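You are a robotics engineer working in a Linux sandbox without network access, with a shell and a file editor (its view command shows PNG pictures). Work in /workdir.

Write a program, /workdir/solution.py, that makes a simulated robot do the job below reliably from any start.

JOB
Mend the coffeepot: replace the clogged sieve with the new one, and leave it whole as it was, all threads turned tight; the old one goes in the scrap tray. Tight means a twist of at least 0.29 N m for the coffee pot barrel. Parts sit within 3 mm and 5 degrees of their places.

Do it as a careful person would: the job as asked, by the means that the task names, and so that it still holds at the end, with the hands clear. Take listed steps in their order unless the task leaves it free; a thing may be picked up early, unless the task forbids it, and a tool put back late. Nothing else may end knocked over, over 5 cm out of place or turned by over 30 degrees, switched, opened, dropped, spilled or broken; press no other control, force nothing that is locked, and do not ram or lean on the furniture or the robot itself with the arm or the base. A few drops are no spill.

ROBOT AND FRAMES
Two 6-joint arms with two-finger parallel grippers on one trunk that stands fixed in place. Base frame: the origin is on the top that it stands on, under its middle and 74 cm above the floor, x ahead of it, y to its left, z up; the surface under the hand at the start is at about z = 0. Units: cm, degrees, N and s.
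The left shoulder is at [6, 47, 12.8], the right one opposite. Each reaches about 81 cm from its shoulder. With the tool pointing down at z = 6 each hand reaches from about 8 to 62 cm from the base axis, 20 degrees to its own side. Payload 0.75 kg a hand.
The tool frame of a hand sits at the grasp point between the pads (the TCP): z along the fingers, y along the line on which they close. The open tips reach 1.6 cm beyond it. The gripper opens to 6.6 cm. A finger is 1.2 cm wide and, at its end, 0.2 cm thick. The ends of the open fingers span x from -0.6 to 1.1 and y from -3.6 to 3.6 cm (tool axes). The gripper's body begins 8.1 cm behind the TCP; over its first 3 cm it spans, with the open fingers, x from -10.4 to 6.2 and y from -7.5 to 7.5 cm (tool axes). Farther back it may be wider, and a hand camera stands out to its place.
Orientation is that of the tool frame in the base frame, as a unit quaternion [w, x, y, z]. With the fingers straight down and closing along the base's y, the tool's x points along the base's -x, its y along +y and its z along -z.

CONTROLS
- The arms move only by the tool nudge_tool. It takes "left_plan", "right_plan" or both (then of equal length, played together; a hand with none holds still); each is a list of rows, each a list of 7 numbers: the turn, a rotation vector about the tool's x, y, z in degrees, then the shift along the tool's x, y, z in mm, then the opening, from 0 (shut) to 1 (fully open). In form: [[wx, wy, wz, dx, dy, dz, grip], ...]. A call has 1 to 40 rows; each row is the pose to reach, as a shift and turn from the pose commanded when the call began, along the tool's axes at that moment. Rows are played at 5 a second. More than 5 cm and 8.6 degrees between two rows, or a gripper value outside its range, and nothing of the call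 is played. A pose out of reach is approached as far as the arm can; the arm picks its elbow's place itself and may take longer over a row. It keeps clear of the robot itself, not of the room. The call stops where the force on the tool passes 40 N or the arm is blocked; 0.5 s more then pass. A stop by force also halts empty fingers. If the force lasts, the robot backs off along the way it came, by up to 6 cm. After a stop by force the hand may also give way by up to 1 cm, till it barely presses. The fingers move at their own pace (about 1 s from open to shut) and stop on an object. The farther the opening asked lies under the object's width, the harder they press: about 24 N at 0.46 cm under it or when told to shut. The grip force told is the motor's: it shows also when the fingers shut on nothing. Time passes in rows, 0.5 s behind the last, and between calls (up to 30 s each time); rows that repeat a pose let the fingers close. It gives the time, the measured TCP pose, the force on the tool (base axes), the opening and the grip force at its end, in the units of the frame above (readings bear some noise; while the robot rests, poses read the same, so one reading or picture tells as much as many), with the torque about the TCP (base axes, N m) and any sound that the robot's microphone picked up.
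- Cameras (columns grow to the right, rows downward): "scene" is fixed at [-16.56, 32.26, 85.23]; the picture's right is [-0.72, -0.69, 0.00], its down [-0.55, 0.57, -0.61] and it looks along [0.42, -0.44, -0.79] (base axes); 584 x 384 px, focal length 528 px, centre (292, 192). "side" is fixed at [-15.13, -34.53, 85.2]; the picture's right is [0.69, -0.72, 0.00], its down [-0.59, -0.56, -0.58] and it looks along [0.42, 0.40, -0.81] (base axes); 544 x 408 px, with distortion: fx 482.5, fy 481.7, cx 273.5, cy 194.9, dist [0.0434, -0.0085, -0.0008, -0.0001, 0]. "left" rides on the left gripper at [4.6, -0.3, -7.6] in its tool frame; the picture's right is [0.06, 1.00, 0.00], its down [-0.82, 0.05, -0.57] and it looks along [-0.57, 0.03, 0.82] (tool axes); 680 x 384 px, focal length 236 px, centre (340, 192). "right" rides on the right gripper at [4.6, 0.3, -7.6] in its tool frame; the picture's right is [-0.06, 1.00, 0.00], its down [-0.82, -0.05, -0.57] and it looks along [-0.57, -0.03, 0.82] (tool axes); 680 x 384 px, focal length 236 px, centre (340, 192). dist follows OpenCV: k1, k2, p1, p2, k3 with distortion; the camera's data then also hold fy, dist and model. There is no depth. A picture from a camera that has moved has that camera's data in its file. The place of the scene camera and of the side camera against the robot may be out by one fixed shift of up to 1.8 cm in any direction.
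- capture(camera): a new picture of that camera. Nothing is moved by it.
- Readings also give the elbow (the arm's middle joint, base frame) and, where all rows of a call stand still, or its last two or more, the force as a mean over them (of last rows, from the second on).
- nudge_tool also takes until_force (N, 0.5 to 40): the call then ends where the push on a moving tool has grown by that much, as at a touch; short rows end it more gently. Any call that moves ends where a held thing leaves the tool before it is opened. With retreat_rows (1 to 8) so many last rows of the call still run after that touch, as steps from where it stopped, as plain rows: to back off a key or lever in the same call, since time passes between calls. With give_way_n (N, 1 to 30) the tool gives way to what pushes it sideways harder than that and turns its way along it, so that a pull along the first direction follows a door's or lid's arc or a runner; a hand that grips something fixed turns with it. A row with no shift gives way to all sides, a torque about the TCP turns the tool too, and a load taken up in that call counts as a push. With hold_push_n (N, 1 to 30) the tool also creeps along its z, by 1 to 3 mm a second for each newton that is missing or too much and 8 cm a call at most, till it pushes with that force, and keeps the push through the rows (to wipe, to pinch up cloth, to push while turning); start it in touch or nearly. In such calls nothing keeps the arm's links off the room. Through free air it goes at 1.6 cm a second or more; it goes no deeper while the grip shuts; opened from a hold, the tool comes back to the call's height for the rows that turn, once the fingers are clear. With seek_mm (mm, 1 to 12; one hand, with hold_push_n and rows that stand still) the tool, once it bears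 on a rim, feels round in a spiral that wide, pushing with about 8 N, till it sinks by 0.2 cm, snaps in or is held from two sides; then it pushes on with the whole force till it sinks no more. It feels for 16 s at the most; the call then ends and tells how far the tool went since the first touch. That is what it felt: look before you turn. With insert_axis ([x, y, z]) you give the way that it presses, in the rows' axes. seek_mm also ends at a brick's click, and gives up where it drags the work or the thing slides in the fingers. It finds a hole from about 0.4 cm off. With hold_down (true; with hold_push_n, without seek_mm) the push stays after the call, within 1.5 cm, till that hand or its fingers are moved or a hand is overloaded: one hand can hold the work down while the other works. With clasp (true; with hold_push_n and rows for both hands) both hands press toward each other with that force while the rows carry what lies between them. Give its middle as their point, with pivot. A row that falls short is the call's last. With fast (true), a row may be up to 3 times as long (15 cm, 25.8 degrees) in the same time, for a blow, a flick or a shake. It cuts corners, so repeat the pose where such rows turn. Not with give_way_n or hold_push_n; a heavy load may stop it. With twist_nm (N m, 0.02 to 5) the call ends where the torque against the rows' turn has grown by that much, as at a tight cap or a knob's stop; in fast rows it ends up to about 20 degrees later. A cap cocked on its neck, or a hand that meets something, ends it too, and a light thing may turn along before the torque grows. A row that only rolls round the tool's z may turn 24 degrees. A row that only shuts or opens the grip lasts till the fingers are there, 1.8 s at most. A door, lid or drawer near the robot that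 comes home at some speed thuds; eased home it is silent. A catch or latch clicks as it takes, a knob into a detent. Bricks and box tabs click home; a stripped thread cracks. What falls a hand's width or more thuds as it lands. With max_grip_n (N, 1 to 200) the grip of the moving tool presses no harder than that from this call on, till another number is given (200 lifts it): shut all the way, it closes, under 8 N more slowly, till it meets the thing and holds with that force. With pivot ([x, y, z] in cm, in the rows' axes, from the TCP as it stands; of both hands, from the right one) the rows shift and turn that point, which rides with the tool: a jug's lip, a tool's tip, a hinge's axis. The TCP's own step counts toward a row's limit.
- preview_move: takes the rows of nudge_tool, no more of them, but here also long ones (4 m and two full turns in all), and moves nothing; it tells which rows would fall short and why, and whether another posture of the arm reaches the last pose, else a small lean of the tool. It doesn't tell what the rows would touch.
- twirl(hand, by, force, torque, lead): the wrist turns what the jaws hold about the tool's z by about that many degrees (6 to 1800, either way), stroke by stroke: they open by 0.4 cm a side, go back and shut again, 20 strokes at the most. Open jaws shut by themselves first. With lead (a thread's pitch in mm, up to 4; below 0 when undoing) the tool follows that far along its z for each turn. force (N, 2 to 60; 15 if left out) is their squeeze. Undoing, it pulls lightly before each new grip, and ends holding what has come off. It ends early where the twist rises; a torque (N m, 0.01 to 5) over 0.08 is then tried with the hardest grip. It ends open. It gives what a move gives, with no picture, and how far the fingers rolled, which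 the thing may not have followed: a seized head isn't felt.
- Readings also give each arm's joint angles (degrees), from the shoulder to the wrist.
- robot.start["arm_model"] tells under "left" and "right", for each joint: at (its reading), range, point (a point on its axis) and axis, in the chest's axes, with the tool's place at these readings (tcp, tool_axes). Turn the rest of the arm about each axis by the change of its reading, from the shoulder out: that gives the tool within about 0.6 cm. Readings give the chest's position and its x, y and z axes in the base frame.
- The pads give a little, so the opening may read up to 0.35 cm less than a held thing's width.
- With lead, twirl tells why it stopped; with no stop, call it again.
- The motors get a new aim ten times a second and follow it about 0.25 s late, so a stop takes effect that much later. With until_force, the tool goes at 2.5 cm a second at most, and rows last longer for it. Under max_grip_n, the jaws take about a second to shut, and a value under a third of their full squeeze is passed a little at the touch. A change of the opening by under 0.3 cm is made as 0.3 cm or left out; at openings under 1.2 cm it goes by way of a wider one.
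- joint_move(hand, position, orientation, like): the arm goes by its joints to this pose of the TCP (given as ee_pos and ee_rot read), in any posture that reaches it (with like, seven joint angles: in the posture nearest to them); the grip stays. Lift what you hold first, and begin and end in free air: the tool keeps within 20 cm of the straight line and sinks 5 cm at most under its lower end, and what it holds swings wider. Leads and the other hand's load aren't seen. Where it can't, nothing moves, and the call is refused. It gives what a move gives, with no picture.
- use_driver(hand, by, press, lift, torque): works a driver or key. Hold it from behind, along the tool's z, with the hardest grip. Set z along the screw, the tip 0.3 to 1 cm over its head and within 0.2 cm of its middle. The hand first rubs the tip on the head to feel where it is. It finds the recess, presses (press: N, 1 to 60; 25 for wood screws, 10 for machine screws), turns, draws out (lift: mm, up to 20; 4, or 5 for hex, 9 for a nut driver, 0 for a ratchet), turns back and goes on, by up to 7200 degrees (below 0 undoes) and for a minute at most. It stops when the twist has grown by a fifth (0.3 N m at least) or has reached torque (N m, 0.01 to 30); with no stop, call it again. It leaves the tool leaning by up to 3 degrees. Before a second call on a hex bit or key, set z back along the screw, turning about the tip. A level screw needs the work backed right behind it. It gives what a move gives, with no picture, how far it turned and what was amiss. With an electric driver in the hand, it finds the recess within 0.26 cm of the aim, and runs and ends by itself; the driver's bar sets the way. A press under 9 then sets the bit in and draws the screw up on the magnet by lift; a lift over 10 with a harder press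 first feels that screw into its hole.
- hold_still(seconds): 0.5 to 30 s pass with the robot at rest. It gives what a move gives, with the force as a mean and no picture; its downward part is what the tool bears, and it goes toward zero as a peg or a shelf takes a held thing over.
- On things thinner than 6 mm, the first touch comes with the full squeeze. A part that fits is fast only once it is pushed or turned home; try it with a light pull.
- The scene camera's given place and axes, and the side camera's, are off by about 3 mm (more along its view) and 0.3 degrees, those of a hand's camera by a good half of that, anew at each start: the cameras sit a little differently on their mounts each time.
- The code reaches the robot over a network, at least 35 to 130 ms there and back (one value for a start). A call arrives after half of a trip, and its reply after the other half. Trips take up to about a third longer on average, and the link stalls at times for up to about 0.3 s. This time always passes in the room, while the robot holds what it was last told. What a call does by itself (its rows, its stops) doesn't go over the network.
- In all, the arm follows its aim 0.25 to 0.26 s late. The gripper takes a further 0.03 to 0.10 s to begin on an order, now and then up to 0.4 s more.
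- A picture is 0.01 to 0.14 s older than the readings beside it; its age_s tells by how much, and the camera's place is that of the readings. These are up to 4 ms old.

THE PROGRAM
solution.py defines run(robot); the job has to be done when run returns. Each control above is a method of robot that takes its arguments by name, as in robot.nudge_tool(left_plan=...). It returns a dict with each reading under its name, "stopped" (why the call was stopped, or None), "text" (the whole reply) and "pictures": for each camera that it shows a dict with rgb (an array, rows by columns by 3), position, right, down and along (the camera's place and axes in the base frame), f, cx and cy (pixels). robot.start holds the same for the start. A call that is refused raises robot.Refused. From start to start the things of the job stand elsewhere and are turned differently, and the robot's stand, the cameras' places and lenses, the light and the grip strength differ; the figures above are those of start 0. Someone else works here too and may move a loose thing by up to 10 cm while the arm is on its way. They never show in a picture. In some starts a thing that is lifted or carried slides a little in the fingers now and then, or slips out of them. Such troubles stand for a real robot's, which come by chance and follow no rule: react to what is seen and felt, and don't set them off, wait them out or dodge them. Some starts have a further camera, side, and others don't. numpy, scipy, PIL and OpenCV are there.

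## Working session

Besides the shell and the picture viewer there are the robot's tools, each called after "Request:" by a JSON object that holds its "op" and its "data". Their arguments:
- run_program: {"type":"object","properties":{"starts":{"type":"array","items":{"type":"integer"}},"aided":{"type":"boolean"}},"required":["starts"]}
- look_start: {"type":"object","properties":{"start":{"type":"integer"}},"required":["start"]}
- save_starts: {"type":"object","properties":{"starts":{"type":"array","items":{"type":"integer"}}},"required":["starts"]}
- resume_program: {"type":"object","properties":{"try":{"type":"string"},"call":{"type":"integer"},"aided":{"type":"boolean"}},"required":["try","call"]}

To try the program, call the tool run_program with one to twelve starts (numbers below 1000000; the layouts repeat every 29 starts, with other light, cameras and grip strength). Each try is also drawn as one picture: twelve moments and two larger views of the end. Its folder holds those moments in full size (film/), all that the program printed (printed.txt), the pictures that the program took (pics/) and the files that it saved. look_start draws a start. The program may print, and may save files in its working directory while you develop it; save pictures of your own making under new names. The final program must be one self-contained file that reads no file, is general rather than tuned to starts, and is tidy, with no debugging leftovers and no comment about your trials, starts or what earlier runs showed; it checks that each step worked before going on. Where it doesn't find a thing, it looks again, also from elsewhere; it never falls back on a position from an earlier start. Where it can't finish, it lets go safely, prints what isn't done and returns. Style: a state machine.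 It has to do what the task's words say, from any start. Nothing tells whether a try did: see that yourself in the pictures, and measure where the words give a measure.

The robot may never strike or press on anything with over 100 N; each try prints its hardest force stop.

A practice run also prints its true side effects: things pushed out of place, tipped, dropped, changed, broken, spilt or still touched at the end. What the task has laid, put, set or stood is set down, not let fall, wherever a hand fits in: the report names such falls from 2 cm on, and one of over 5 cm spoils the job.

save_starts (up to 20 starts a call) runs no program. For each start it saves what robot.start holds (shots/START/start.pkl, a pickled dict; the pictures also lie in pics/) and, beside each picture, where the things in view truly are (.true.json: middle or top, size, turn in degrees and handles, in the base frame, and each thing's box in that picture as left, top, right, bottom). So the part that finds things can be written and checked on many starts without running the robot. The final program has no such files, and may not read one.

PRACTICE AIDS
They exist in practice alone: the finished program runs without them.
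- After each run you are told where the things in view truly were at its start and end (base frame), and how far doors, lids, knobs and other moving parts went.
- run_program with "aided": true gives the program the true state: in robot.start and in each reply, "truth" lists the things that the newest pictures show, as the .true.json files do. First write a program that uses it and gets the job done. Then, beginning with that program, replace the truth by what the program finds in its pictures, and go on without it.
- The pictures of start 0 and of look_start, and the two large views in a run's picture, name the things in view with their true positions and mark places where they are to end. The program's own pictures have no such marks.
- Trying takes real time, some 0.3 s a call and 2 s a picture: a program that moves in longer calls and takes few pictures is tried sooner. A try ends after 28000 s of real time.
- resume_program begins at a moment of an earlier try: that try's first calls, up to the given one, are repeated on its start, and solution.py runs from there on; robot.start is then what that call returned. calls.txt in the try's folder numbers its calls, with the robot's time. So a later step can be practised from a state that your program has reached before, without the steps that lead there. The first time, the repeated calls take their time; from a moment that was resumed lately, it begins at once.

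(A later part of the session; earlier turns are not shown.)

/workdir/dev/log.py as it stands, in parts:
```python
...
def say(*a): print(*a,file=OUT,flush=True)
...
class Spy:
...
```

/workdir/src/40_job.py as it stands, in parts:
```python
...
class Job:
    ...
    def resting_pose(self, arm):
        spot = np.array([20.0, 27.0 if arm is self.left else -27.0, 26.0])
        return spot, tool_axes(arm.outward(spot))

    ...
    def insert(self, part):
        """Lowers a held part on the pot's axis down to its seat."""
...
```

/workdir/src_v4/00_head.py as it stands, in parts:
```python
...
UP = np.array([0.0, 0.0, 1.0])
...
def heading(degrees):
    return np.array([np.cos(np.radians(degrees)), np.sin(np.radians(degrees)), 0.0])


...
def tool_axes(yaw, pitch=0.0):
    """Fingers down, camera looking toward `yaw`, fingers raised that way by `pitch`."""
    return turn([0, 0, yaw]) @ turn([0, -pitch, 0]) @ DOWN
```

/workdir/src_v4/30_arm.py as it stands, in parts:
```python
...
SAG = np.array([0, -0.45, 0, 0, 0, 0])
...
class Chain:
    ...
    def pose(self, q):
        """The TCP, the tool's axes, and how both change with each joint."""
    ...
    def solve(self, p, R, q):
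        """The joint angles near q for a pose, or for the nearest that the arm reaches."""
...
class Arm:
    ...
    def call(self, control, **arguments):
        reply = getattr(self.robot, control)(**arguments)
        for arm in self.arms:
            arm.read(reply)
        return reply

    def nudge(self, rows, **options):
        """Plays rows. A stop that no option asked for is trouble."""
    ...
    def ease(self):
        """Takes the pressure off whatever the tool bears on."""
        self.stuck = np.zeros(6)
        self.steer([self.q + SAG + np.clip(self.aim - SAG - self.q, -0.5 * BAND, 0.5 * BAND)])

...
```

```bash
cd /workdir && grep -n "^251 \|^254 \|^255 \|^258 \|^259 \|^260 " runs/048_start39/out.txt | cut -c1-900; grep -c "out of reach" runs/04[0-8]_start*/out.txt runs/03[6-9]_start*/out.txt | grep -v ":0"; cat dev/log.py
```

```text
300:251 r sweep<release_handle 334s [14.81 -8.15 11.45] z [10.4 43.2] q 52 -2 -41 F [-3.4  0.6 -4.5] Tz -0.14 w 3.59 0.0   ["right hand out of reach, approached as far as the arm can: row 4 (row 4: the arm can't take that pose from this posture; short by 0.8 cm and 3.0 degrees)"]
303:254 r go<pass_over 339s [15.01 -8.13 11.8 ] z [10.3 43.4] q 56 -1 -44 F [-1.1  2.5 -1.6] Tz 0.11 w 3.59 0.1   ["right hand out of reach, approached as far as the arm can: row 1 (row 1: the arm can't take that pose from this posture; short by 1.5 cm and 2.0 degrees)"]
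304:255 r go<pass_over 340s [15.03 -8.11 11.84] z [10.3 43.4] q 56 -1 -45 F [-0.5  2.6 -1.5] Tz 0.1 w 3.59 0.1   ["right hand out of reach, approached as far as the arm can: row 1 (row 1: the arm can't take that pose from this posture; short by 1.2 cm and 2.0 degrees)"]
306:258 r go<pass_over 350s [  6.45 -28.25  15.84] z [14.4 48.5] q 119 -81 -61 F [-6.1  2.1  3.7] Tz 0.14 w 3.59 0.0   ["right hand out of reach, approached as far as the arm can: row 40 (row 40: the arm would meet the robot's body; short by 0.5 cm and 0.0 degrees)"]
307:259 r go<pass_over 352s [  5.75 -25.28   7.49] z [ 0.  44.8] q 152 -5 -128 F [-3.8 -3.8  7.7] Tz -0.08 w 3.59 0.1   ['right hand out of reach, approached as far as the arm can: row 5 (row 5: joint 4 at its end (1 is at the shoulder); short by 0.9 cm and 2.0 degrees)']
308:260 r go<pass_over 353s [  5.76 -25.36   7.33] z [-0.  44.7] q 154 -5 -130 F [-2.9 -3.8  7.4] Tz -0.12 w 3.59 0.0   ["right hand out of reach, approached as far as the arm can: row 1 (row 1: the arm would meet the robot's body; short by 1.7 cm and 5.0 degrees)"]
runs/041_start33/out.txt:4
runs/045_start33/out.txt:3
runs/048_start39/out.txt:29
runs/037_start15/out.txt:1

# ======== dev logging
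import pickle, base64, traceback
np.set_printoptions(precision=2,suppress=True,linewidth=250)
OUT=open('out.txt','w');LOG=[];NCALL=[0]
def say(*a): print(*a,file=OUT,flush=True)
SHORT={'coffee pot jug':'jug','coffee pot barrel':'bar','coffee pot lid':'lid','new sieve':'new','clogged sieve':'old'}
def tru(o):
    return ' '.join('%s%s y%d t%d'%(SHORT.get(t['name'],'tam'),t['centre'],t['yaw'],t['tilt']) for t in o.get('truth',[]) if t['name'] in SHORT or 'tamper' in t['name']).replace(', ',',')
class Spy:
    def __init__(s,robot):
        s.r=robot;s.Refused=robot.Refused;s.start=dict(robot.start);s.start.setdefault('arm_model',MODEL);s.truth={}
    def __getattr__(s,n):
        def f(**k):
            NCALL[0]+=1
            o=getattr(s.r,n)(**k);s.last=o
            if n=='capture': s.truth.update({t['name']:t for t in o.get('truth',[])})
            return o
        return f
_call=Arm.call
def call(s,control,**k):
    o=_call(s,control,**k)
    if control!='hold_still':
        extra=[l for l in o['text'].split('\n') if not l.startswith(('left_','right_','chest','time_s','left joints','right joints','stopped'))]
        import sys
        f=sys._getframe(1);names=[]
        while f and len(names)<6: names.append(f.f_code.co_name);f=f.f_back
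        tag='<'.join([n for n in names if n not in('nudge','play','steer','call','step','run','work')][:2])
        opts={a:b for a,b in k.items() if not a.endswith('_plan') and a!='hand'}
        say(NCALL[0],s.side[0],tag,'%.0fs'%o['time_s'],s.p,'z',(s.R[:2,2]*57.3).round(1),'q %.0f %.0f %.0f'%tuple(s.q[3:]),'F',s.force,'Tz',o[s.side+'_wrist_torque'][2],'w',s.width,o[s.side+'_grip_force'],opts or '',o['stopped'] or '',extra or '')
    return o
Arm.call=call
_look=Arm.look
def look(s):
    v=_look(s);v.n=NCALL[0]
    LOG.append(dict(kind='pic',n=v.n,side=s.side,p=s.p,R=s.R,q=s.q,offsets=s.offsets,w=s.width,origin=v.origin,axes=v.axes,f=v.f,truth=s.robot.last.get('truth'),rgb=cv2.imencode('.png',v.rgb)[1],fits=[]))
    v.entry=LOG[-1]
    say(v.n,'PIC',s.side[0],tru(s.robot.last));return v
Arm.look=look
def name_of(shape): return next((k for k,x in globals().items() if x is shape),{8:'WHOLE_POT',4:'OPEN_POT',2:'WITHIN'}.get(len(getattr(shape,'rings',[])),type(shape).__name__))
_locate=locate;QUIET=[0];_among=locate_among
def locate_among(view,shape,guesses,**k):
    QUIET[0]=1;r=_among(view,shape,guesses,**k);QUIET[0]=0
    return report(view,shape,guesses[0].foot,guesses[0].axis,k,r)
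def locate(view,shape,foot,axis=UP,*a,**k):
    k.update(zip(('reach','sigma_z','sigma_tilt'),a))
    r=_locate(view,shape,foot,axis,**k)
    return r if QUIET[0] else report(view,shape,foot,axis,k,r)
def report(view,shape,foot,axis,k,r):
    if r is None:
        say('    fit',name_of(shape),'NONE near',foot,k.get('reach',''))
        if hasattr(view,'entry'): view.entry['fits'].append((name_of(shape),foot,axis,k,foot,axis,0.0,np.packbits(view.free)))
        return r
    say('    fit',name_of(shape),r.foot,'ax',(r.axis[:2]*57.3).round(1),'top',r.at(shape.pivot),'sc %.2f'%r.score,'d',r.at(shape.pivot)-foot-axis*shape.pivot,k.get('reach',''))
    if hasattr(view,'entry'): view.entry['fits'].append((name_of(shape),foot,axis,k,r.foot,r.axis,r.score,np.packbits(view.free)))
    return r
_fallen=locate_fallen
def locate_fallen(view,shape,spot,reach):
    QUIET[0]=1;r=_fallen(view,shape,spot,reach);QUIET[0]=0
    return report(view,shape,spot,UP,dict(reach=reach),r)
_learn=Arm.learn
def learn(s,*a):
    r=_learn(s,*a);say('    dq',s.offsets,'->',r.foot,(r.axis[:2]*57.3).round(1));return r
Arm.learn=learn
def save(): pickle.dump(LOG,open('log.pkl','wb'))
MODEL={'left': {'at': [49.91, 7.99, 0.0, 66.22, 0.04, 106.51, 49.89], 'range': [[-175.0, 175.0], [-104.0, 70.0], [0.0, 0.0], [2.0, 178.0], [-175.0, 175.0], [-105.0, 126.0], [-175.0, 175.0]], 'point': [[6.0, 47.0, -4.8], [6.0, 47.0, 0.0], [6.0, 47.0, 0.0], [12.48, 39.3, 28.89], [24.88, 24.58, 34.33], [31.07, 17.21, 37.05], [30.98, 17.31, 26.58]], 'axis': [[0.0, 0.0, -1.0], [0.765, 0.644, 0.0], [0.0, 0.0, 0.0], [0.765, 0.644, 0.0], [-0.6197, 0.7362, -0.2721], [0.7652, 0.6438, -0.0007], [0.0086, -0.0092, 0.9999]], 'slides': [False, False, False, False, False, False, False], 'tcp': [30.91, 17.4, 17.08], 'tool_axes': [[-1.0, -0.0002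, 0.0078], [-0.0002, 1.0, 0.0092], [-0.0078, 0.0092, -0.9999]]}, 'right': {'at': [61.46, 33.62, 0.0, 25.66, 0.01, 121.49, 61.4], 'range': [[-175.0, 175.0], [-104.0, 70.0], [0.0, 0.0], [2.0, 178.0], [-175.0, 175.0], [-105.0, 126.0], [-175.0, 175.0]], 'point': [[6.0, -47.0, -4.8], [6.0, -47.0, 0.0], [6.0, -47.0, 0.0], [16.3, -28.05, 21.69], [24.52, -12.95, 31.9], [28.63, -5.39, 37.01], [28.56, -5.52, 26.54]], 'axis': [[0.0, 0.0, 1.0], [-0.8785, 0.4777, 0.0], [0.0, 0.0, 0.0], [-0.8785, 0.4777, 0.0], [0.4107, 0.7552, 0.5108], [-0.8785, 0.4777, 0.0001], [-0.0065, -0.0117, -0.9999]], 'slides': [False, False, False, False, False, False, False], 'tcp': [28.5, -5.63, 17.04], 'tool_axes': [[-1.0, -0.0003, 0.0057], [-0.0004, 0.9999, -0.0117], [-0.0057, -0.0117, -0.9999]]}}
```

```bash
cd /workdir && grep -h "out of reach" runs/041_start33/out.txt runs/045_start33/out.txt runs/037_start15/out.txt | cut -c1-420; echo; grep -h "sweep<release_handle\|sweep<hold_handle" runs/048_start*/out.txt | cut -c1-100 | head -8; echo;  grep -h -B1 "sweep<release_handle" runs/048_start*/out.txt | grep "go<release" | cut -c1-90; cat tools/*.py | grep -n "^def \|^class " | head -40; cat py
```

```text
287 l sweep<experiment 389s [32.37 32.29 24.7 ] z [ 48.4 -27.5] q7 37 F [-3.7  1.9 -4.5] Tz 0.07 w 6.59 0.0   ["left hand out of reach, approached as far as the arm can: row 1 (row 1: the arm can't take that pose from this posture; short by 1.2 cm and 4.0 degrees)"]
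289 l go<pass_over 392s [20.63 33.4  21.44] z [ 41.9 -39. ] q7 0 F [ 5.4 -5.2  4. ] Tz -0.04 w 6.59 0.1   ['left hand out of reach, approached as far as the arm can: row 7 (row 7: joint 3 at its end (1 is at the shoulder); short by 0.8 cm and 2.0 degrees)']
290 l go<pass_over 393s [20.35 33.41 21.4 ] z [ 41.5 -39.3] q7 -0 F [ 6.5 -5.5  4.9] Tz -0.08 w 6.59 0.1   ['left hand out of reach, approached as far as the arm can: row 1 (row 1: joint 3, 5 at its end (1 is at the shoulder); short by 0.8 cm and 3.0 degrees)']
296 l go<recover 399s [17.59 35.84 14.03] z [ 38.1 -36.7] q7 -11 F [ 2.2 -2.2 -4.7] Tz 0.01 w 6.59 0.1   ["left hand out of reach, approached as far as the arm can: row 11 (row 11: the arm would meet the robot's body; short by 1.2 cm and 4.0 degrees)", 'stops so far: 1']
312 l go<pass_over 433s [43.43 35.54 22.64] z [-35.1 -29.7] q 40 125 -111 F [-9.7  0.  -2.7] Tz 0.11 w 6.59 0.0   ['left hand out of reach, approached as far as the arm can: row 24 (row 24: joint 5 at its end (1 is at the shoulder); short by 1.0 cm and 5.0 degrees)']
318 l go<pass_over 442s [44.26 35.99 11.88] z [-44.  -22.8] q 32 125 1 F [-1.7  0.9 -6.4] Tz 0.12 w 6.59 0.2   ['left hand out of reach, approached as far as the arm can: row 1 (row 1: joint 5 at its end (1 is at the shoulder); short by 1.0 cm and 0.0 degrees)']
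365 l go<pass_over 523s [22.9  11.48 22.52] z [-45.5   5.9] q 40 125 -111 F [-9.6 11.6 -4.4] Tz 0.14 w 6.59 0.1   ['left hand out of reach, approached as far as the arm can: row 24 (row 24: joint 5 at its end (1 is at the shoulder); short by 1.1 cm and 5.0 degrees)']
217 r sweep<release_handle 320s [ 29.07 -14.    12.21] z [25.8 36.5] q7 39 F [ 3.2 -0.4 -3.9] Tz 0.05 w 3.63 0.1   ["right hand out of reach, approached as far as the arm can: row 6 (row 6: the arm can't take that pose from this posture; short by 1.6 cm and 5.0 degrees)"]

165 r sweep<hold_handle 201s [ 18.44 -10.3   10.05] z [10.3 47.6] q -32 -19 20 F [-0.3  0.9  4.8] Tz
228 r sweep<release_handle 304s [ 19.7  -27.06  26.12] z [0.5 0.6] q -1 96 -3 F [-1.2  1.  -6.5] Tz 
360 r sweep<hold_handle 463s [ 18.27 -10.79   9.81] z [10.4 47.5] q -31 -19 19 F [0.4 1.7 5.5] Tz -0
411 r sweep<release_handle 562s [ 20.02 -27.21  25.93] z [0.4 0.4] q -1 96 -3 F [ 0.4  1.4 -7.8] Tz 
167 r sweep<hold_handle 216s [ 20.84 -11.56  10.14] z [ 5.4 48.4] q -60 -27 41 F [-1.5  2.5  4.4] Tz
232 r sweep<release_handle 324s [ 20.23 -26.9   26.21] z [0.5 0.4] q 2 96 -2 F [ 0.8  1.4 -4.7] Tz -
361 r sweep<hold_handle 489s [ 20.96 -11.21  10.28] z [ 3.9 48.6] q -64 -28 43 F [-0.2  1.9  3.6] Tz
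411 r sweep<release_handle 590s [ 20.04 -27.02  25.82] z [0.7 0.6] q 2 95 -2 F [ 0.6  0.8 -5.2] Tz -

227 r go<release_handle 300s [ 18.4  -11.58   9.27] z [ 9.5 47.3] q -36 -20 23 F [ 4.8  8.
410 r go<release_handle 558s [ 18.43 -11.45  10.1 ] z [10.  47.8] q -36 -20 23 F [ 3.6  9.
231 r go<release_handle 319s [ 20.65 -12.01   9.93] z [ 3.8 48.5] q -64 -29 43 F [ 3.3  8.
410 r go<release_handle 586s [ 20.69 -11.97  10.05] z [ 2.8 48.9] q -65 -31 43 F [ 3.9  8.
224 r go<release_handle 310s [14.97 -9.88  9.02] z [22.9 42.9] q 52 -30 -37 F [ 2.   9.  -
396 r go<release_handle 563s [16.4  -7.1   8.91] z [22.5 42.8] q 49 -27 -36 F [ 1.7  8.6 -
235 r go<release_handle 315s [ 17.12 -11.31   9.52] z [16.2 46.1] q 11 -19 -8 F [ 0.2  9.1
422 r go<release_handle 576s [ 17.46 -11.5    9.52] z [15.4 46.9] q 3 -21 -1 F [ 3.7  8.2 
230 r go<release_handle 306s [ 17.9  -10.25   9.41] z [19.9 44.7] q 24 -23 -22 F [ 2.8  8.
417 r go<release_handle 561s [ 17.91 -10.17   9.06] z [20.  44.4] q 25 -24 -21 F [ 1.7  8.
250 r go<release_handle 333s [ 16.83 -10.24   9.24] z [23.  43.1] q 47 -26 -33 F [ 1.9  8.
484 r go<release_handle 661s [ 16.95 -10.21   9.42] z [22.7 43.5] q 45 -26 -31 F [ 1.3  7.
238 r go<release_handle 327s [16.84 -9.29  9.16] z [23.3 43.1] q 47 -28 -33 F [ 1.6  9.5 -
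398 r go<release_handle 569s [16.7  -8.92  9.44] z [22.8 43.3] q 47 -27 -33 F [ 2.8  9.4 -
221 r go<release_handle 317s [16.64 -9.22  9.74] z [22.8 43.2] q 47 -24 -35 F [ 0.8  9.3 -
412 r go<release_handle 604s [16.39 -9.38 10.19] z [22.4 43.4] q 48 -23 -36 F [ 1.3  9.8 -
227 r go<release_handle 315s [ 19.58 -10.7    9.61] z [ 6.4 48.6] q -53 -25 30 F [ 4.4  8.
412 r go<release_handle 577s [ 19.88 -10.53   9.48] z [ 5.1 48.8] q -57 -27 32 F [ 4.4  8.
223 r go<release_handle 305s [ 17.03 -10.07   9.24] z [23.7 42.9] q 48 -25 -28 F [ 1.9  8.
430 r go<release_handle 588s [ 16.54 -10.28   9.42] z [24.8 42.5] q 53 -27 -31 F [ 0.6  7.
220 r go<release_handle 300s [ 20.04 -11.95   9.23] z [ 8.7 47.8] q -41 -26 32 F [ 3.5  7.
439 r go<release_handle 586s [ 20.39 -12.3    9.29] z [ 7.  48.4] q -47 -29 37 F [ 2.4  6.
222 r go<release_handle 311s [ 22.4  -12.03   9.45] z [ 6.9 48.5] q -56 -26 37 F [ 5.6  7.
405 r go<release_handle 576s [ 22.37 -11.73   9.65] z [ 6.4 48.5] q -58 -26 41 F [ 4.7  5.
7:def camR(p): return Rot.from_matrix(np.stack([p['right'],p['down'],p['along']],1)).as_matrix()
8:def bundle(L):
117:def corners(t):
121:def camR(p): return np.stack([p['right'],p['down'],p['along']],1)
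122:def proj(P,pos,R,p):
137:def basis(n):
139:def ring(c,n,r,t):
141:def samp(g,uv): return cv2.remap(g,uv[...,0].astype(np.float32),uv[...,1].astype(np.float32),cv2.INTER_CUBIC,borderMode=cv2.BORDER_REPLICATE)
142:def fitc(cm,c,r,pol,arc=(0,360),ks=(8,4,2,2),free=True,n=None):
159:def load(run): return pickle.load(open(f'/workdir/runs/{run}/log.pkl','rb'))
160:def pics(run): return {i+1:e for i,e in enumerate(load(run)) if e['kind']=='pic'}
161:def cam(e):
167:def proj(c,P):
169:def rect(c,o,u,v,ur,vr_,s=40,gamma=1):
180:def show(ims,f='/tmp/a.png',cols=9):
188:def qR(q): return Rot.from_quat([q[1],q[2],q[3],q[0]]).as_matrix()
190:class Kin:
215:def layout(s):
223:def load_log(run):
226:def view_at(e):
230:def bright(rgb,g=.7): return ((rgb/255)**g*255).astype(np.uint8)
231:def fits(e,size=330):
307:def mk(x): return Fallen([(2.6,0,x[0],ANY_EDGE),(x[1],x[2],x[3],ANY_EDGE),(x[4],x[5],x[6],ANY_EDGE),(x[7],x[8],x[9],DARK_IN)],4.0,102,1.75)
309:def sc(x,pr=False):
427:def variant(knob,barrel,drop=False):
459:class T2(Turned):
464:def variant(graze,barrel,extra=()):
484:def posture(p,R,q): return min((c.solve(p,R,np.r_[q[:3],0,b,0]) for b in (60,-60)),key=lambda q:abs(q[3]))
549:def fingers(v,p,R,w):
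553:def view_of(e):
555:def start_view(s,h):
559:def start_truth(s):
565:def draw(v,shape,s,size=380,txt=''):
#!/bin/bash
PYTHONPATH=$PYTHONPATH:/workdir/tools:/workdir exec python3 "$@"
```

```bash
cd /workdir && grep -l joint_move dev/*.py src_v*/* runs/*/solution.py 2>/dev/null | head; cat dev/main.py; cat dev/state.py | head -30; cat rs; cat dev/e14.py; sed -n 215,235p runs/037_start15/out.txt | cut -c1-150 | head -5; grep -A8 "^217 r sweep" runs/037_start15/out.txt | cut -c1-150
```

```text
runs/009_start0/solution.py
runs/009_start22/solution.py
runs/009_start5/solution.py
def traced(name):
    f=getattr(Job,name)
    def g(s,*a,**k):
        say('==',name,[getattr(x,'name',getattr(x,'side',x if isinstance(x,(float,np.ndarray)) and np.size(x)<4 else '')) for x in a],'call',NCALL[0],'engaged %.0f'%s.engaged)
        r=f(s,*a,**k)
        if name in('find_perch','sight_past','is_seated','stands_at_spot'): say('   ->',r)
        if name in('survey','hold_handle','find_tray'): say('   -> pot',s.pot,'handle',s.handle,'tray',s.tray)
        if name=='measure_held': say('   -> in hand',a[0].in_hand.foot,(a[0].in_hand.axis[:2]*57.3).round(1))
        return r
    setattr(Job,name,g)
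for n in 'survey take_off unscrew tighten turn_up_to put_in hold_handle release_handle return_pot find_perch lift_fallen find_tray carry_pot insert sight_past set_down measure_held search_table search_pot find is_seated pick_up find_handle stands_at_spot recover stand_down lower_sideways turn_over'.split():
    if hasattr(Job,n): traced(n)
STATES={}
def dump(s):
    sg=lambda x:x and (x.foot,x.axis)
    return pickle.dumps(dict(job={k:getattr(s,k) for k in 'pot handle home tray engaged at_handle landmark'.split()},
        parts=[(p.place.name,sg(p.last_seen),sg(p.in_hand),p.spot) for p in s.parts],
        arms=[{k:getattr(a,k) for k in 'offsets hints mount aim stuck opening'.split()} for a in (s.left,s.right)]))
def restore(s,b):
    d=pickle.loads(b);vars(s).update(d['job']);sg=lambda x:x and Sighting(*x)
    for p,(pl,a,b,c) in zip(s.parts,d['parts']): p.place,p.last_seen,p.in_hand,p.spot=Place[pl],sg(a),sg(b),c
    for a,e in zip((s.left,s.right),d['arms']): vars(a).update(e);a.read(a.reply)
_step=Job.step;TROUBLES=[];RESUME=[]
def step(s,state):
    if RESUME:
        n,name,b=RESUME.pop();restore(s,b);NCALL[0]=n;return State[name]
    say('#### STATE',state.name,'call',NCALL[0]);STATES[NCALL[0]]=(state.name,dump(s))
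    try: return _step(s,state)
    except Exception as e:
        say('!!!!',state.name,'call',NCALL[0],repr(e));TROUBLES.append('%s@%d: %s'%(state.name,NCALL[0],str(e)[:70]))
        for c in('scene',s.left.side): s.left.robot.capture(camera=c);say('!!!! truth',tru(s.left.robot.last))
        raise
Job.step=step
_run=run
def run(robot):
    import builtins
    spy=Spy(robot);_print=builtins.print
    globals()['print']=lambda *a,**k:_print(*a,file=OUT,flush=True)
    try: _run(spy)
    except Exception as e: say(traceback.format_exc());TROUBLES.append('CRASH '+repr(e))
    finally:
        save();say('TROUBLES',TROUBLES);pickle.dump(spy.truth,open('truth.pkl','wb'));pickle.dump(STATES,open('states.pkl','wb'))
RESUME.append((423,'TIGHTEN',base64.b64decode(b'gASVZyIAAAAAAAB9lCiMA2pvYpR9lCiMA3BvdJSMFm51bXB5Ll9jb3JlLm11bHRpYXJyYXmUjAxfcmVjb25zdHJ1Y3SUk5SMBW51bXB5lIwHbmRhcnJheZSTlEsAhZRDAWKUh5RSlChLAUsDhZRoB4wFZHR5cGWUk5SMAmY4lImIh5RSlChLA4wBPJROTk5K/////0r/////SwB0lGKJQxg/8av0qO02QITQ/bgmuPw/AAAAAAAAAACUdJRijAZoYW5kbGWUaASMBnNjYWxhcpSTlGgTQwgAAAAAAIBYwJSGlFKUjARob21llGgGaAlLAIWUaAuHlFKUKEsBSwOFlGgQjAJmOJSJiIeUUpQoSwNoFE5OTkr/////Sv////9LAHSUYolDGFu6a6uDLzNA2DJnK0TD8T8AAAAAAAAAAJR0lGJoGmgTQwgAAAAAAIBXwJSGlFKUhpSMBHRyYXmUaAZoCUsAhZRoC4eUUpQoSwFLA4WUaCWJQxjNzMzMzMwyQM3MzMzMzDLAAAAAAAAAAACUdJRijAdlbmdhZ2VklEcAAAAAAAAAAIwJYXRfaGFuZGxllImMCGxhbmRtYXJrlEsHdYwFcGFydHOUXZQoKIwFTE9PU0WUaAZoCUsAhZRoC4eUUpQoSwFLA4WUaCWJQxiAGuMtbLQ1QGQtin3Q7zhAxtE+dD6H6z+UdJRiaAZoCUsAhZRoC4eUUpQoSwFLA4WUaCWJQxgaqP6BUBSCvxV6N3JY+nI/i3WGxZf/7z+UdJRihpRoBmgJSwCFlGgLh5RSlChLAUsDhZRoJYlDGFC5bs/4hM4/eJpT1Ub6T79mi/4d7HkSQJR0lGJoBmgJSwCFlGgLh5RSlChLAUsDhZRoJYlDGIM89AejS6o/SABnIg8VcD/5xOsuIPXvv5R0lGKGlGgGaAlLAIWUaAuHlFKUKEsBSwOFlGgliUMYmpmZmZmZNUAAAAAAAAA5QJqZmZmZmek/lHSUYnSUKGg5aAZoCUsAhZRoC4eUUpQoSwFLA4WUaCWJQxg1tUEJz8ApQMNJIYcCiC9A4IyxnqrRtL+UdJRiaAZoCUsAhZRoC4eUUpQoSwFLA4WUaCWJQxjMI5FPoyZVv42t4ucOPHs/7njr5M//7z+UdJRihpRoBmgJSwCFlGgLh5RSlChLAUsDhZRoJYlDGAgvbr2EbNk/xXUqSEzDoj8lsDAlIvAbQJR0lGJoBmgJSwCFlGgLh5RSlChLAUsDhZRoJYlDGEFELY9uk4S/x04QOQHLcr88QaIUgP/vv5R0lGKGlGgGaAlLAIWUaAuHlFKUKEsBSwOFlGgliUMYmZmZmZmZKUCZmZmZmZkvQAAAAAAAAAAAlHSUYnSUKIwDUE9UlGgGaAlLAIWUaAuHlFKUKEsBSwOFlGgTiUMYgdKHiQTGNkD92MhtNQv9P04LY0kPPiFAlHSUYmgGaAlLAIWUaAuHlFKUKEsBSwOFlGgTiUMYDb5Vo6lkOj82KqtR+CyKP7FAFYhU/+8/lHSUYoaUaAZoCUsAhZRoC4eUUpQoSwFLA4WUaBOJQxg5IrFNYvikP8nlF3BqgaC/wwSxav3VE0CUdJRiaAZoCUsAhZRoC4eUUpQoSwFLA4WUaBOJQxhK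IEY+BUZ7Py56B4/r1nY/AWzL57D/77+UdJRihpRoBmgJSwCFlGgLh5RSlChLAUsDhZRoE4lDGAAAAAAAADpAMzMzMzOzQECamZmZmZnpP5R0lGJ0lChoOWgGaAlLAIWUaAuHlFKUKEsBSwOFlGgliUMYdf0aFB/NMkBR/1Qi5tAywPiaF+xgxtE/lHSUYmgGaAlLAIWUaAuHlFKUKEsBSwOFlGgliUMYK5tTOEmjl7+hk7Igr4OBP47XyneE/e8/lHSUYoaUaAZoCUsAhZRoC4eUUpQoSwFLA4WUaCWJQxjnkgtvV/HTP4S5oXj77Li/0s5DC1uSA0CUdJRiaAZoCUsAhZRoC4eUUpQoSwFLA4WUaCWJQxhMbmDUpC6Sv+QdKYlezoO/SJwBS1P+77+UdJRihpRoBmgJSwCFlGgLh5RSlChLAUsDhZRoJYlDGM3MzMzMzDJAzczMzMzMMsCamZmZmZnZP5R0lGJ0lChofGgGaAlLAIWUaAuHlFKUKEsBSwOFlGgliUMYkmTsKJTUNkBmhU0+7if+P3PsWQDAxSBAlHSUYmgGaAlLAIWUaAuHlFKUKEsBSwOFlGgliUMYCi4trb3cVL9kxrbYuDV+P92OZELF/+8/lHSUYoaUaAZoCUsAhZRoC4eUUpQoSwFLA4WUaCWJQxjzzpDTjnHSP0/W9ynMRI4/zyYdXmLFBECUdJRiaAZoCUsAhZRoC4eUUpQoSwFLA4WUaCWJQxiG6RxbBWKLv80x8NKTe6M/sQE3i1X577+UdJRihpROdJRljARhcm1zlF2UKH2UKIwHb2Zmc2V0c5RoBmgJSwCFlGgLh5RSlChLAUsGhZRoJYlDMN9D7Bw1en6/K8ul03Sq0T+cRSuJpNSrv4aj7ioF4cI/i7UlYBOb579acYbUKPMGwJR0lGKMBWhpbnRzlF2UKChoBmgJSwCFlGgLh5RSlChLAUsGhZRoJYlDMPmv0Hc0aFJAD6BTZGgcHkDF/gokJJFTQPdgkCcQ87s/Uh5HSu/TU0BOuD23kcmxv5R0lGJoBmgJSwCFlGgLh5RSlChLAUsDhZRoJYlDGEBALcDG57K//GVZDH2Ksr9K/szgiTshQJR0lGJoBmgJSwCFlGgLh5RSlChLAUsDhZRoJYlDGFcVmbk6J9G/xNT9w9cNgT96tpUf/dPuv5R0lGJHQDAzMzMzMzNoBmgJSwCFlGgLh5RSlChLAUsFSwWGlGgliUPIGuMBwt4UUUBZGU8zW6XrP+GJR+BNHPY/Qo27ofoyKMA/eIZ/6mU6wFgZTzNbpes/q6LhjRFKUECZBzzhJcASwKIKYj0LAlRAIebwXbTWKUDdiUfgTRz2P5oHPOElwBLA9bshAsqgQkCbFqY5KmBSQKcanv0G1DdAQo27ofoyKMCjCmI9CwJUQJ4WpjkqYFJALe7a26mnxkCjXVsk255qwD94hn/qZTrAB+bwXbTWKUCWGp79BtQ3QIVdWyTbnmrAnV1MhBU7yECUdJRiSwJ0lChoBmgJSwCFlGgLh5RSlChLAUsGhZRoJYlDMOaq/e2hclNAx3D1q86hMED+GkC5KuhPQEA5EeKAqhrAIzBXqe8/V0Ab82qBzexFQJR0lGJoBmgJSwCFlGgLh5RSlChLAUsDhZRoJYlDGECJiVwhJbA/e4dtqclZpj/wZiK2pnghQJR0lGJoBmgJSwCFlGgLh5RSlChLAUsDhZRoJYlDGP4SOcQ75sS/8qdAiE6SbD+8R18jBJLvv5R0lGJHQDAzMzMzMzNoBmgJSwCFlGgLh5RSlChLAUsFSwWGlGgliUPIMPoCKlSxUEDw4RK9usfwPwXZeU17XQ1ATy4WYGC8NMBAapi+3h5IwO/hEr26x/A/0eHacM/9UEAS2dcHa1gBwDlPSrj2Nj9AgCVxz/mgMEAF2XlNe10NQBDZ1wdrWAHAlK2+YK99QkCjLAEXoXpFQMa+L2KSPU1AUS4WYGC8NMA6T0q49jY/QKgsARehekVAaWzk8TD7x0DjaCIuwkZNQD5qmL7eHkjAgCVxz/mgMEDEvi9ikj1NQCFpIi7CRk1AYQ+ipzrEx0CUdJRiSwJ0lChoBmgJSwCFlGgLh5RSlChLAUsGhZRoJYlDMPv05JRfYVJAkT/Z2p/ALcBaoGYHFyZcQLsD1Z2OTeM/InsNrPgnRUDDBsX3gI3xP5R0lGJoBmgJSwCFlGgLh5RSlChLAUsDhZRoJYlDGAB6Qkdj16K/+nx13724sr+YfXTPyaAkQJR0lGJoBmgJSwCFlGgLh5RSlChLAUsDhZRoJYlDGAHl78klk+W/9cNwvjuwij9kNtpaKKHnv5R0lGJHQDAzMzMzMzNoBmgJSwCFlGgLh5RSlChLAUsFSwWGlGgliUPIdZxP1S/UUECY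wPuL1G0LQKpkd9DuJQFAbQNZZ5VNEMAywYyiUT02wJrA+4vUbQtA0I+QcJoaTEADEURNP9gdwNMBglnne0xAAb8gq3/WIcCpZHfQ7iUBQAIRRE0/2B3A/tEhc/GyQ0BYi4SDsjRNQN+rkVwiQSVAmwNZZ5VNEMDlAYJZ53tMQGSLhIOyNE1Adj//Qnz2uUAIhc064bubwDTBjKJRPTbAo74gq3/WIcAZrJFcIkElQA6FzTrhu5vAis8B9XHMxUCUdJRiSwJ0lChoBmgJSwCFlGgLh5RSlChLAUsGhZRoJYlDMKVordOkkVFA6/Xn1YNPMEBUufWkWjxQQKHohHa5lBdA3HODjSH9VkDQ76osvplBwJR0lGJoBmgJSwCFlGgLh5RSlChLAUsDhZRoJYlDGAACMgALoXy/7HN/C9tgl78k1oJqGmohQJR0lGJoBmgJSwCFlGgLh5RSlChLAUsDhZRoJYlDGA+59dmYSca/l6joZ0UTY78ym4yv1oLvv5R0lGJHQDAzMzMzMzNoBmgJSwCFlGgLh5RSlChLAUsFSwWGlGgliUPIZu7NDywCUUCKBG9Xflvwv0WDGUiTePi/cEMC0IIfNEDDlulyXDFBwIgEb1d+W/C/i14yzRiDUED2VFzF1+IQwAuB11nZ5FBAW4LO+k4DNcBBgxlIk3j4v/VUXMXX4hDAj7E6xuEwQkB5yatEumZRQJGtbiwUTTrAakMC0IIfNEALgddZ2eRQQHjJq0S6ZlFAfNBzqJAQx0AkqR4pkexzQMaW6XJcMUHAZoLO+k4DNcCmrW4sFE06wDipHimR7HNA5A5YWq4Ux0CUdJRiSwJ0lChoBmgJSwCFlGgLh5RSlChLAUsGhZRoJYlDMGf+bYclh1JA6IFI6G8gOUCpj3JvzjtLQBUP7nXYl9u/y/jyb1Q9WUBBMApcQV4GQJR0lGJoBmgJSwCFlGgLh5RSlChLAUsDhZRoJYlDGF7hH4BXpcc/eDDUay1xsz9EJ+bNeLEZQJR0lGJoBmgJSwCFlGgLh5RSlChLAUsDhZRoJYlDGG6CQ8TkzVA/0h1Hkea+cT+FaQc36//vv5R0lGJHQDAzMzMzMzNoBmgJSwCFlGgLh5RSlChLAUsFSwWGlGgliUPIaQtiyNEuUUBec8R8xZrNP6NWyM8AEuY/+ygVSp0SGsCndV4eBgoqwFZzxHzFms0/BcTLwK0FUUB+7Lk22Fj9v1u9aee8aj9AzOUZJVlPF0CeVsjPABLmP3zsuTbYWP2/9SPevhCDQ0D6AGF+gyJGQJ4kuCMCJi1A9igVSp0SGsBavWnnvGo/QPwAYX6DIkZASQofK2rFyEBZ9t/MkSV0QK91Xh4GCirABuYZJVlPF0DoJLgjAiYtQEH238yRJXRAdXtwdkCOx0CUdJRiSwJ0lChoBmgJSwCFlGgLh5RSlChLAUsGhZRoJYlDMEh6ATUagFFAo3u3IHrdPUA3FJj83xdEQJ9tAnpQ5+C/QI6cW8jZW0CDA1bn1BcJQJR0lGJoBmgJSwCFlGgLh5RSlChLAUsDhZRoJYlDGMwgRZYH07G/8mwcO13Suj8I6LtmNzMjQJR0lGJoBmgJSwCFlGgLh5RSlChLAUsDhZRoJYlDGLIXhAr995A/xj9axUJZfD+jqM3Orf7vv5R0lGJHQDAzMzMzMzNoBmgJSwCFlGgLh5RSlChLAUsFSwWGlGgliUPIFYhQ+oMcUUDlEIHME63TPxbdzRL0FvI/ueoJzXqsIMBVrKJmjI8ywOEQgcwTrdM/L0uz2J71UECg7Ap5xwoFwOM62cqqhEBAr8L3jswKIEAV3c0S9BbyP6DsCnnHCgXAKvPSB1KWQUAm9tDjzKhOQCTSaDa2jTdAteoJzXqsIMDoOtnKqoRAQCf20OPMqE5Asvah7NWXx0AfC5QtJMd+QFasomaMjzLAtsL3jswKIEAr0mg2to03QB0LlC0kx35AcO3IYvzixUCUdJRiSwR0lChoBmgJSwCFlGgLh5RSlChLAUsGhZRoJYlDMDgjt9sZa1FAS71Gryx6OkBmbzfvw9NJQHtbFOYsC+S/h0eJK5OtWUDQiYaSpXgJQJR0lGJoBmgJSwCFlGgLh5RSlChLAUsDhZRoJYlDGLjIoQRi164/lLx+aKEzzL9m0fgV+z4gQJR0lGJoBmgJSwCFlGgLh5RSlChLAUsDhZRoJYlDGKFE8Ohda40/bP4qCGgjgD/nh5x+5v7vv5R0lGJoGmgTQwiamZmZmZktQJSGlFKUaAZoCUsAhZRoC4eUUpQoSwFLBUsFhpRoJYlDyMSMaAN//FBAlPmcUqGRrz/0qUUzjQTkPyBZAr9cHuS/Q4yHCu/VSMCE+ZxSoZGvPxiWDXw9+1BAAPZWwS/A+r9+2OlvID1H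QDVmDdi/+PI/76lFM40E5D8B9lbBL8D6v+xuqFlXfkJAs1LN9Op0PEBQLuL7pa4rQIpZAr9cHuS/gdjpbyA9R0DZUs306nQ8QAsiF4i9xcRAqQ0WxgEPhUA+jIcK79VIwCdmDdi/+PI/QS7i+6WuK0CsDRbGAQ+FQNZbXS5XF8JAlHSUYksFdJQoaAZoCUsAhZRoC4eUUpQoSwFLBoWUaCWJQzDX8EeyyJRRQIJanmF2hDdAKko/v43+TUCfz+PXRoXWv12O/SyCSlhAbq6O8frwBkCUdJRiaAZoCUsAhZRoC4eUUpQoSwFLA4WUaCWJQxjg3AD1AbTkv0IEoSCwwOE/PIPxtF5iGkCUdJRiaAZoCUsAhZRoC4eUUpQoSwFLA4WUaCWJQxhNGd/VAaB4P6GaCYOBooY/YyuxAlr/77+UdJRiaBpoE0MImpmZmZmZLUCUhpRSlGgGaAlLAIWUaAuHlFKUKEsBSwVLBYaUaCWJQ8gZnXQ5HgVRQCO68Ac4VsU/nCuwLQ9B6T/15jO3dBzkv/XyHoPlQ0bAIrrwBzhWxT90qQW12QBRQH4cJLBIIvu/mrXnQhszREC6DZyAeuTxP50rsC0PQek/fhwksEgi+79PMO5peh1DQL9ASjS5fjZAiSbMb0F5KUDw5jO3dBzkv5i150IbM0RAtEBKNLl+NkDForx4IMnFQD1Gi/W4h3xA9vIeg+VDRsDBDZyAeuTxP4YmzG9BeSlAO0aL9biHfEAH4Dk7iNzDQJR0lGJLBnSUZYwFbW91bnSUaAZoCUsAhZRoC4eUUpQoSwFLA4WUaCWJQxhtsjjfw9USQFxUmLITksG/3f8MPbsWH8CUdJRiaAZoCUsAhZRoC4eUUpQoSwFLA0sDhpRoJYlDSGNnojtX860/MvKIrCMk6r+XnQFhelziv75cO3r48e8/r5cDuI1ZqD/H3w1893ChP9x806dTr0G/LpsmnMBk4r8nnJoKeC/qP5R0lGKGlIwDYWltlGgGaAlLAIWUaAuHlFKUKEsBSwaFlGgTiUMwVYnefAVwUUDgiEJake85QBJdGxO//UxAjpf2iKSz279sU55S5jlYQJQSnkbkuQpAlHSUYowFc3R1Y2uUaAZoCUsAhZRoC4eUUpQoSwFLBoWUaBOJQzAAAAAAAADwPwAAAAAAAPA/AAAAAAAAAAAAAAAAAAAAAAAAAAAAAAAAAAAAAAAAAACUdJRijAdvcGVuaW5nlEdAGmZmZmZmZnV9lCiMB29mZnNldHOUaAZoCUsAhZRoC4eUUpQoSwFLBoWUaCWJQzDu8U4AISCKv45OO5mJ1dc/LXDBOnn9zb8IQMny9EX2P2LcxjoKlOE/sx4DMozh1T+UdJRijAVoaW50c5RdlCgoaAZoCUsAhZRoC4eUUpQoSwFLBoWUaCWJQzDnBFjrO7JSQA0SBHAUGCpA1vbk3W6aUUCRsfBpyYHKv2chTeV7XlRAH9IeJF6nwL+UdJRiaAZoCUsAhZRoC4eUUpQoSwFLA4WUaCWJQxjwaNFT7TPIv0jynO6sJbA/6JMLZ0NBIUCUdJRiaAZoCUsAhZRoC4eUUpQoSwFLA4WUaCWJQxg2+7SF0yHPv0F3msxiHpQ/0eN9tV8I77+UdJRiR0AwMzMzMzMzaAZoCUsAhZRoC4eUUpQoSwFLBUsFhpRoJYlDyDtJN1aCBlFAnwEJNaHT8b/602MPByj5P4gpjDhUuipAEOLeisD6OsCfAQk1odPxv4L7H2ImPFBAXRhdJIv9E0BUagpXARVRQKH6Z3HhkynA/9NjDwco+T9gGF0ki/0TQDLc+x9AVkJAwfIkOrtiUMAARMcFfGgzQJApjDhUuipAVmoKVwEVUUDC8iQ6u2JQwKPRJQJesMNADtBQIJ4lf0AF4t6KwPo6wJ36Z3HhkynA/kPHBXxoM0AL0FAgniV/QKzF7xHXBMdAlHSUYksBdJQoaAZoCUsAhZRoC4eUUpQoSwFLBoWUaCWJQzC4yxOGOtVRQNg3pH4u/DRAq5g4zTCzTEDIadPVos8WQHWGs9pLR1dAFtzxItqmRcCUdJRiaAZoCUsAhZRoC4eUUpQoSwFLA4WUaCWJQxhgTBWZ+9Oyv9upPa+YSZc/F02JtCOVIUCUdJRiaAZoCUsAhZRoC4eUUpQoSwFLA4WUaCWJQxiJTIcjo77Fv6wykY0aQ1m/hJstwOqI77+UdJRiR0AwMzMzMzMzaAZoCUsAhZRoC4eUUpQoSwFLBUsFhpRoJYlDyEI4Uv4tCVFAyLX6YRtQ6T/xdOKDIOf2v/7Gu+3UIibAzgh4UE+bPMDEtfphG1DpP3RzsuNenlBAeci4tE5dDkCi9Qs4OkpHQMSJeXmCEylA7XTigyDn9r91yLi0Tl0OQJRgwk8Oq0JA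oLj/1wzASsDkmvNokKU2wP/Gu+3UIibAovULODpKR0CfuP/XDMBKwDsS7aLJycRA/z0ULiZ6Z8DCCHhQT5s8wKiJeXmCEylAyZrzaJClNsDiPRQuJnpnwJuV+mJGR8ZAlHSUYksBdJQoaAZoCUsAhZRoC4eUUpQoSwFLBoWUaCWJQzAWLsYbjM9SQEqfvpsX1yTALnU4KdYcW0D3FhhsTljvvxFMAzeLWkRAuRVTFPx887+UdJRiaAZoCUsAhZRoC4eUUpQoSwFLA4WUaCWJQxgAl09BtGSsP6HA9YU81cI/HZh5GuPDJECUdJRiaAZoCUsAhZRoC4eUUpQoSwFLA4WUaCWJQxiJTPLNMNfkv0AQawEvsmW/wWULzXBI6L+UdJRiR0AwMzMzMzMzaAZoCUsAhZRoC4eUUpQoSwFLBUsFhpRoJYlDyHojx/mf0VBAij8OXa0bB8AnWGt9BPD8PyQBAyDPJNY/3hppJ96hQMCMPw5drRsHwOSVBUtbOUxAyjCQLQF0HECeqUY5wtdPQLqL3XKLCStALFhrfQTw/D/NMJAtAXQcQEC7PQQt2ENA6DuEk1ofTMBEw7jS3T8YQBUBAyDPJNY/malGOcLXT0DiO4STWh9MwNRVhsmFbrpArtV43eLilEDcGmkn3qFAwOCL3XKLCStAJcO40t0/GECs1Xjd4uKUQCPAY6JEXsZAlHSUYksBdJQoaAZoCUsAhZRoC4eUUpQoSwFLBoWUaCWJQzCYBMmVVcBTQKJoNRSDvjVAR196L9UwTEALEOmOcVQcwKDndMvxWldAWBFnaYJwQkCUdJRiaAZoCUsAhZRoC4eUUpQoSwFLA4WUaCWJQxhgrwDPML6wP2VDAL1jpdG/dP6sXcIQIUCUdJRiaAZoCUsAhZRoC4eUUpQoSwFLA4WUaCWJQxiiMN7zdg7Fv35d4INpWII/77dS/w+Q77+UdJRiR0AwMzMzMzMzaAZoCUsAhZRoC4eUUpQoSwFLBUsFhpRoJYlDyAoXx9l7vlBA4cY+f3s68L/FsXPM8gQJQHXhaenkaDBAPblMcrnSRMDixj5/ezrwvxnfzZsw+1BA8TIJjuWhAEDhuK/yT7Y9QEgavVjcjSvAybFzzPIECUDyMgmO5aEAQGCmIse8/0JA7D9vWf9bQsAIVPBKYl9HQHnhaenkaDBA37iv8k+2PUDvP29Z/1tCwOMXhIIg+8ZAflsRWVhicEA3uUxyudJEwDQavVjcjSvABVTwSmJfR0BvWxFZWGJwQO6/NJERYcZAlHSUYksBdJQoaAZoCUsAhZRoC4eUUpQoSwFLBoWUaCWJQzCWPlyCTt9SQNgWka9/Yz9AfsgOamb/RUDwGOp1QhH1v57kXIwc+llAoJAWrPfctj+UdJRiaAZoCUsAhZRoC4eUUpQoSwFLA4WUaCWJQxhgYXwPaPphPze3o86XlqA/hDP/6witGUCUdJRiaAZoCUsAhZRoC4eUUpQoSwFLA4WUaCWJQxgqBchnHwdzv5vjaxYXCnc/btfYMcj/77+UdJRiR0AwMzMzMzMzaAZoCUsAhZRoC4eUUpQoSwFLBUsFhpRoJYlDyMeJwzqtK1FAAh6kjE41yL9XI/t2T9vgPzsCNGK/1wtABgCdFfrpLsD3HaSMTjXIv9UMOgq5AlFAwD8u/Ufq/D89fXAXgas7QNgUbEXULxjAUiP7dk/b4D/CPy79R+r8PzwcW4p08kNAQ7SKwjJzQcD25i6e0+MwQC8CNGK/1wtAOn1wF4GrO0BCtIrCMnNBwIp+kInBesdAAjy30GQHasAHAJ0V+ukuwPkUbEXULxjACecuntPjMEDyO7fQZAdqwFwNqPV6wcVAlHSUYksBdJQoaAZoCUsAhZRoC4eUUpQoSwFLBoWUaCWJQzCi4yQbptFRQI951n02oUFAPUkDbvhYR0C/juTbbFX4v2hLVZW/elhAmKdHey9C0r+UdJRiaAZoCUsAhZRoC4eUUpQoSwFLA4WUaCWJQxje6BVqp5LJP0zEH2k1V+Q/pBPmCJMSIUCUdJRiaAZoCUsAhZRoC4eUUpQoSwFLA4WUaCWJQxgRLbi7ax9kP/Mjk483VKK/+fblbrn677+UdJRiR0AjAAAAAAAAaAZoCUsAhZRoC4eUUpQoSwFLBUsFhpRoJYlDyGUnSTOwAFFAhg5EyJmkur8PEa5AuzfoP4HiQ1vtriXApBhsalIAQMCQDkTImaS6v2gIKTWi6lBASs2ROsch9j+7pwfCS64hQNvziubGkSdADRGuQLs36D9KzZE6xyH2P7FqeF6kukJAg3BzxIr4T0Dcqg34Rl9BwIDiQ1vtriXAw6cHwkuuIUCBcHPEivhPQMuDyabCEIhA7YmTTI/ST8CjGGxqUgBAwNvziubGkSdA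3qoN+EZfQcDciZNMj9JPwJ4xMtwbQYZAlHSUYksHdJRljAVtb3VudJRoBmgJSwCFlGgLh5RSlChLAUsDhZRoJYlDGPqOgha0wBJAJLn1JS8E1z9LPHEC6VsdwJR0lGJoBmgJSwCFlGgLh5RSlChLAUsDSwOGlGgliUNIVASElxsnr78UFh9HbCLqv+53n8TrXOK/0NzOZdLw7z8Hb4kZCHKpv6ovrqwZ+aG/8ZtY0niyIz8DOupStWXivx3/ynbMLuo/lHSUYoaUjANhaW2UaAZoCUsAhZRoC4eUUpQoSwFLBoWUaCWJQzBNNDyfBoFLQMZmrQKMtjfAQSXBhY6WWkDAn3Q1Dy3zv0d1qGZo5VdA0P6brUCQ2b+UdJRijAVzdHVja5RoBmgJSwCFlGgLh5RSlChLAUsGhZRoJYlDMAAAAAAAAAAAAAAAAAAAAAAAAAAAAAAAAAAAAAAAAAAAAAAAAAAAAAAAAAAAAAAAAJR0lGKMB29wZW5pbmeUR0AIAAAAAAAAdWV1Lg==')))
#!/usr/bin/env python3
# rs RUN CALL: writes dev/state.py, so that "./mk log main state" resumes with the job's state at that call
import sys,pickle,base64
S=pickle.load(open(f'/workdir/runs/{sys.argv[1]}/states.pkl','rb'))
if len(sys.argv)<3: print({n:s[0] for n,s in S.items()});sys.exit()
n=int(sys.argv[2]);open('/workdir/dev/state.py','w').write(f"RESUME.append(({n},{S[n][0]!r},base64.b64decode({base64.b64encode(S[n][1])!r})))\n");print(S[n][0])
LAY={'tamper':([14,17],-130,6.5)}
_put=Job.put_in
def experiment(s,part):
    arm=s.left
    if part.name in LAY:
        spot,yaw,z=LAY.pop(part.name)
        s.pick_up(part)
        p=np.array([*spot,0.])
        arm.go(flat(arm.p)+UP*22);arm.go(p+UP*22,tool_axes(yaw));arm.go(p+UP*20,tool_axes(yaw,72));arm.go(p+UP*z,tool_axes(yaw,72))
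        arm.grip(OPEN);part.place=Place.LOST;part.last_seen=part.held()
        arm.go(flat(arm.p)+UP*20);arm.go(p+UP*22,tool_axes(yaw))
        say('LAID',tru(arm.robot.capture(camera='scene')))
    return _put(s,part)
Job.put_in=experiment
174 l trim<descend 237s [22.45  1.9  14.77] z [-0.  -0.5] q7 -2 F [  5.5 -14.8   2.8] Tz 0.0 w 6.57 0.0   
175 l trim<descend 238s [22.4   1.7  14.35] z [ 0.2 -1.1] q7 -2 F [  5.5 -13.5   2.7] Tz 0.04 w 6.57 0.0   
176 l trim<descend 239s [22.33  1.78 13.6 ] z [ 0.6 -1. ] q7 -2 F [  5.3 -14.1   2.7] Tz 0.05 w 6.57 0.1   
177 l ease<close_on 240s [22.33  1.78 13.59] z [ 0.6 -1.1] q7 -2 F [ 0.4 -0.6 -2.8] Tz -0.02 w 6.57 0.1   
178 l grip<close_on 242s [22.37  1.81 13.6 ] z [ 0.7 -1. ] q7 -2 F [ 1.1 -2.9  0.9] Tz -0.04 w 5.88 32.9   
217 r sweep<release_handle 320s [ 29.07 -14.    12.21] z [25.8 36.5] q7 39 F [ 3.2 -0.4 -3.9] Tz 0.05 w 3.63 0.1   ["right hand out of reach, approach
218 l go<pass_over 322s [12.02 15.19 22.67] z [ 1.3 -2. ] q7 -1 F [-0.3 -0.8 -7.3] Tz 0.02 w 6.6 0.1   
219 l go<pass_over 324s [19.92 27.03 26.34] z [ 0.1 -0.5] q7 -2 F [ 4.4 -6.1  3.9] Tz -0.03 w 6.6 0.0   
220 r go<pass_over 328s [ 32.9  -18.1   22.16] z [25.1 37.2] q7 -47 F [ 0.4  3.1 -4.8] Tz -0.08 w 3.63 0.1   
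221 r go<pass_over 330s [ 25.3  -19.85  23.87] z [-0.3 -0.3] q7 0 F [-4.9 -6.9 -5.3] Tz -0.02 w 3.63 0.0   
223 PIC r jug[21.4,1.6,4.8] y-95 t0 new[21.2,15.8,2.4] y-111 t0 tam[25.2,24.4,4.8] y-77 t0 lid[30.7,16.7,3.1] y-77 t0 bar[11.5,15.5,3.1] y172 t0 old[2
   -> pot [22.45  1.82  0.  ] handle -98.0 tray [ 23.2 -22.2   0. ]
224 r go<pass_over 335s [22.44  1.82 22.68] z [-0.1 -0.5] q7 1 F [ -5.1 -15.5  -7.7] Tz -0.06 w 3.63 0.1   
225 r go<pass_over 336s [22.51  1.92 17.83] z [-0.  -0.5] q7 0 F [ 5.4 19.6  4.8] Tz 0.0 w 3.63 0.1   
```

```bash
cd /workdir && grep -n -B3 -A6 joint_move runs/009_start0/solution.py | cut -c1-200 | head -50; grep joint_move runs/009_start0/calls.txt | head; head -c 1500 runs/009_start0/printed.txt; ./rs 048_start39
```

```text
104-            for z in (24.8,24.1,23.4): L.go(c+Z*z,D,tag='down',step=.5)
105-        say(robot.preview_move(left_plan=[[0,0,0,0,0,0,1]]))
106-        for p in ([22,5,25],[22.3,5,25],[22.3,5.3,24.5]):
107:            L.call('joint_move',hand='left',position=p,orientation=[0,0,1,0]);say(L.o['text'])
108-        L.call('hold_still',seconds=3)
109-        L.call('hold_still',seconds=10)
110-    finally: save()
67 68.2 s joint_move
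68 69.0 s joint_move
69 69.8 s joint_move
{0: 'SURVEY', 52: 'FETCH_POT', 77: 'FIND_SIEVE', 84: 'LID_OFF', 109: 'LID_OFF', 138: 'TAMPER_OUT', 173: 'BARREL_OFF', 248: 'SCRAP_SIEVE', 307: 'SCRAP_SIEVE', 336: 'SIEVE_IN', 380: 'BARREL_ON', 426: 'TIGHTEN', 485: 'TAMPER_IN', 539: 'LID_ON', 577: 'RETURN_POT'}
```

```bash
cd /workdir && cat > dev/e15.py <<'EOF'
def jm(arm,p,R):
    postures = [arm.chain.solve(p, R, np.r_[arm.q[:3], 0, bend, 0]) for bend in (60, -60)]
    goal = min(postures, key=lambda q: abs(q[3])) - arm.offsets
    pp,RR,_=arm.chain.pose(goal+SAG);x,y,z,w=Rotation.from_matrix(RR).as_quat()
    t=arm.reply['time_s'];q0=arm.q
    o=arm.call('joint_move',hand=arm.side,position=pp.tolist(),orientation=[w,x,y,z],like=np.insert(goal+SAG,2,0).tolist())
    arm.aim,arm.stuck=goal+SAG,np.zeros(6)
    say('dt %.1f'%(o['time_s']-t),'dq',goal-q0,'miss',arm.q-goal)
    q0=arm.q;arm.nudge(np.zeros((2,6)));say('  creep',arm.q-q0)
    arm.ease();say('  eased',arm.q-q0)
def run(robot):
    spy=Spy(robot);job=Job(spy);arm=job.right
    for h in (-118,-98):
        R=tool_axes(h+180,58);p=np.array([22.5,-8,0])+heading(h)*7.1+UP*16.3-R[:,2]*7
        jm(arm,p,R)
        jm(arm,*job.resting_pose(arm))
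EOF
./mk log e15
```

```text
(no output)
```

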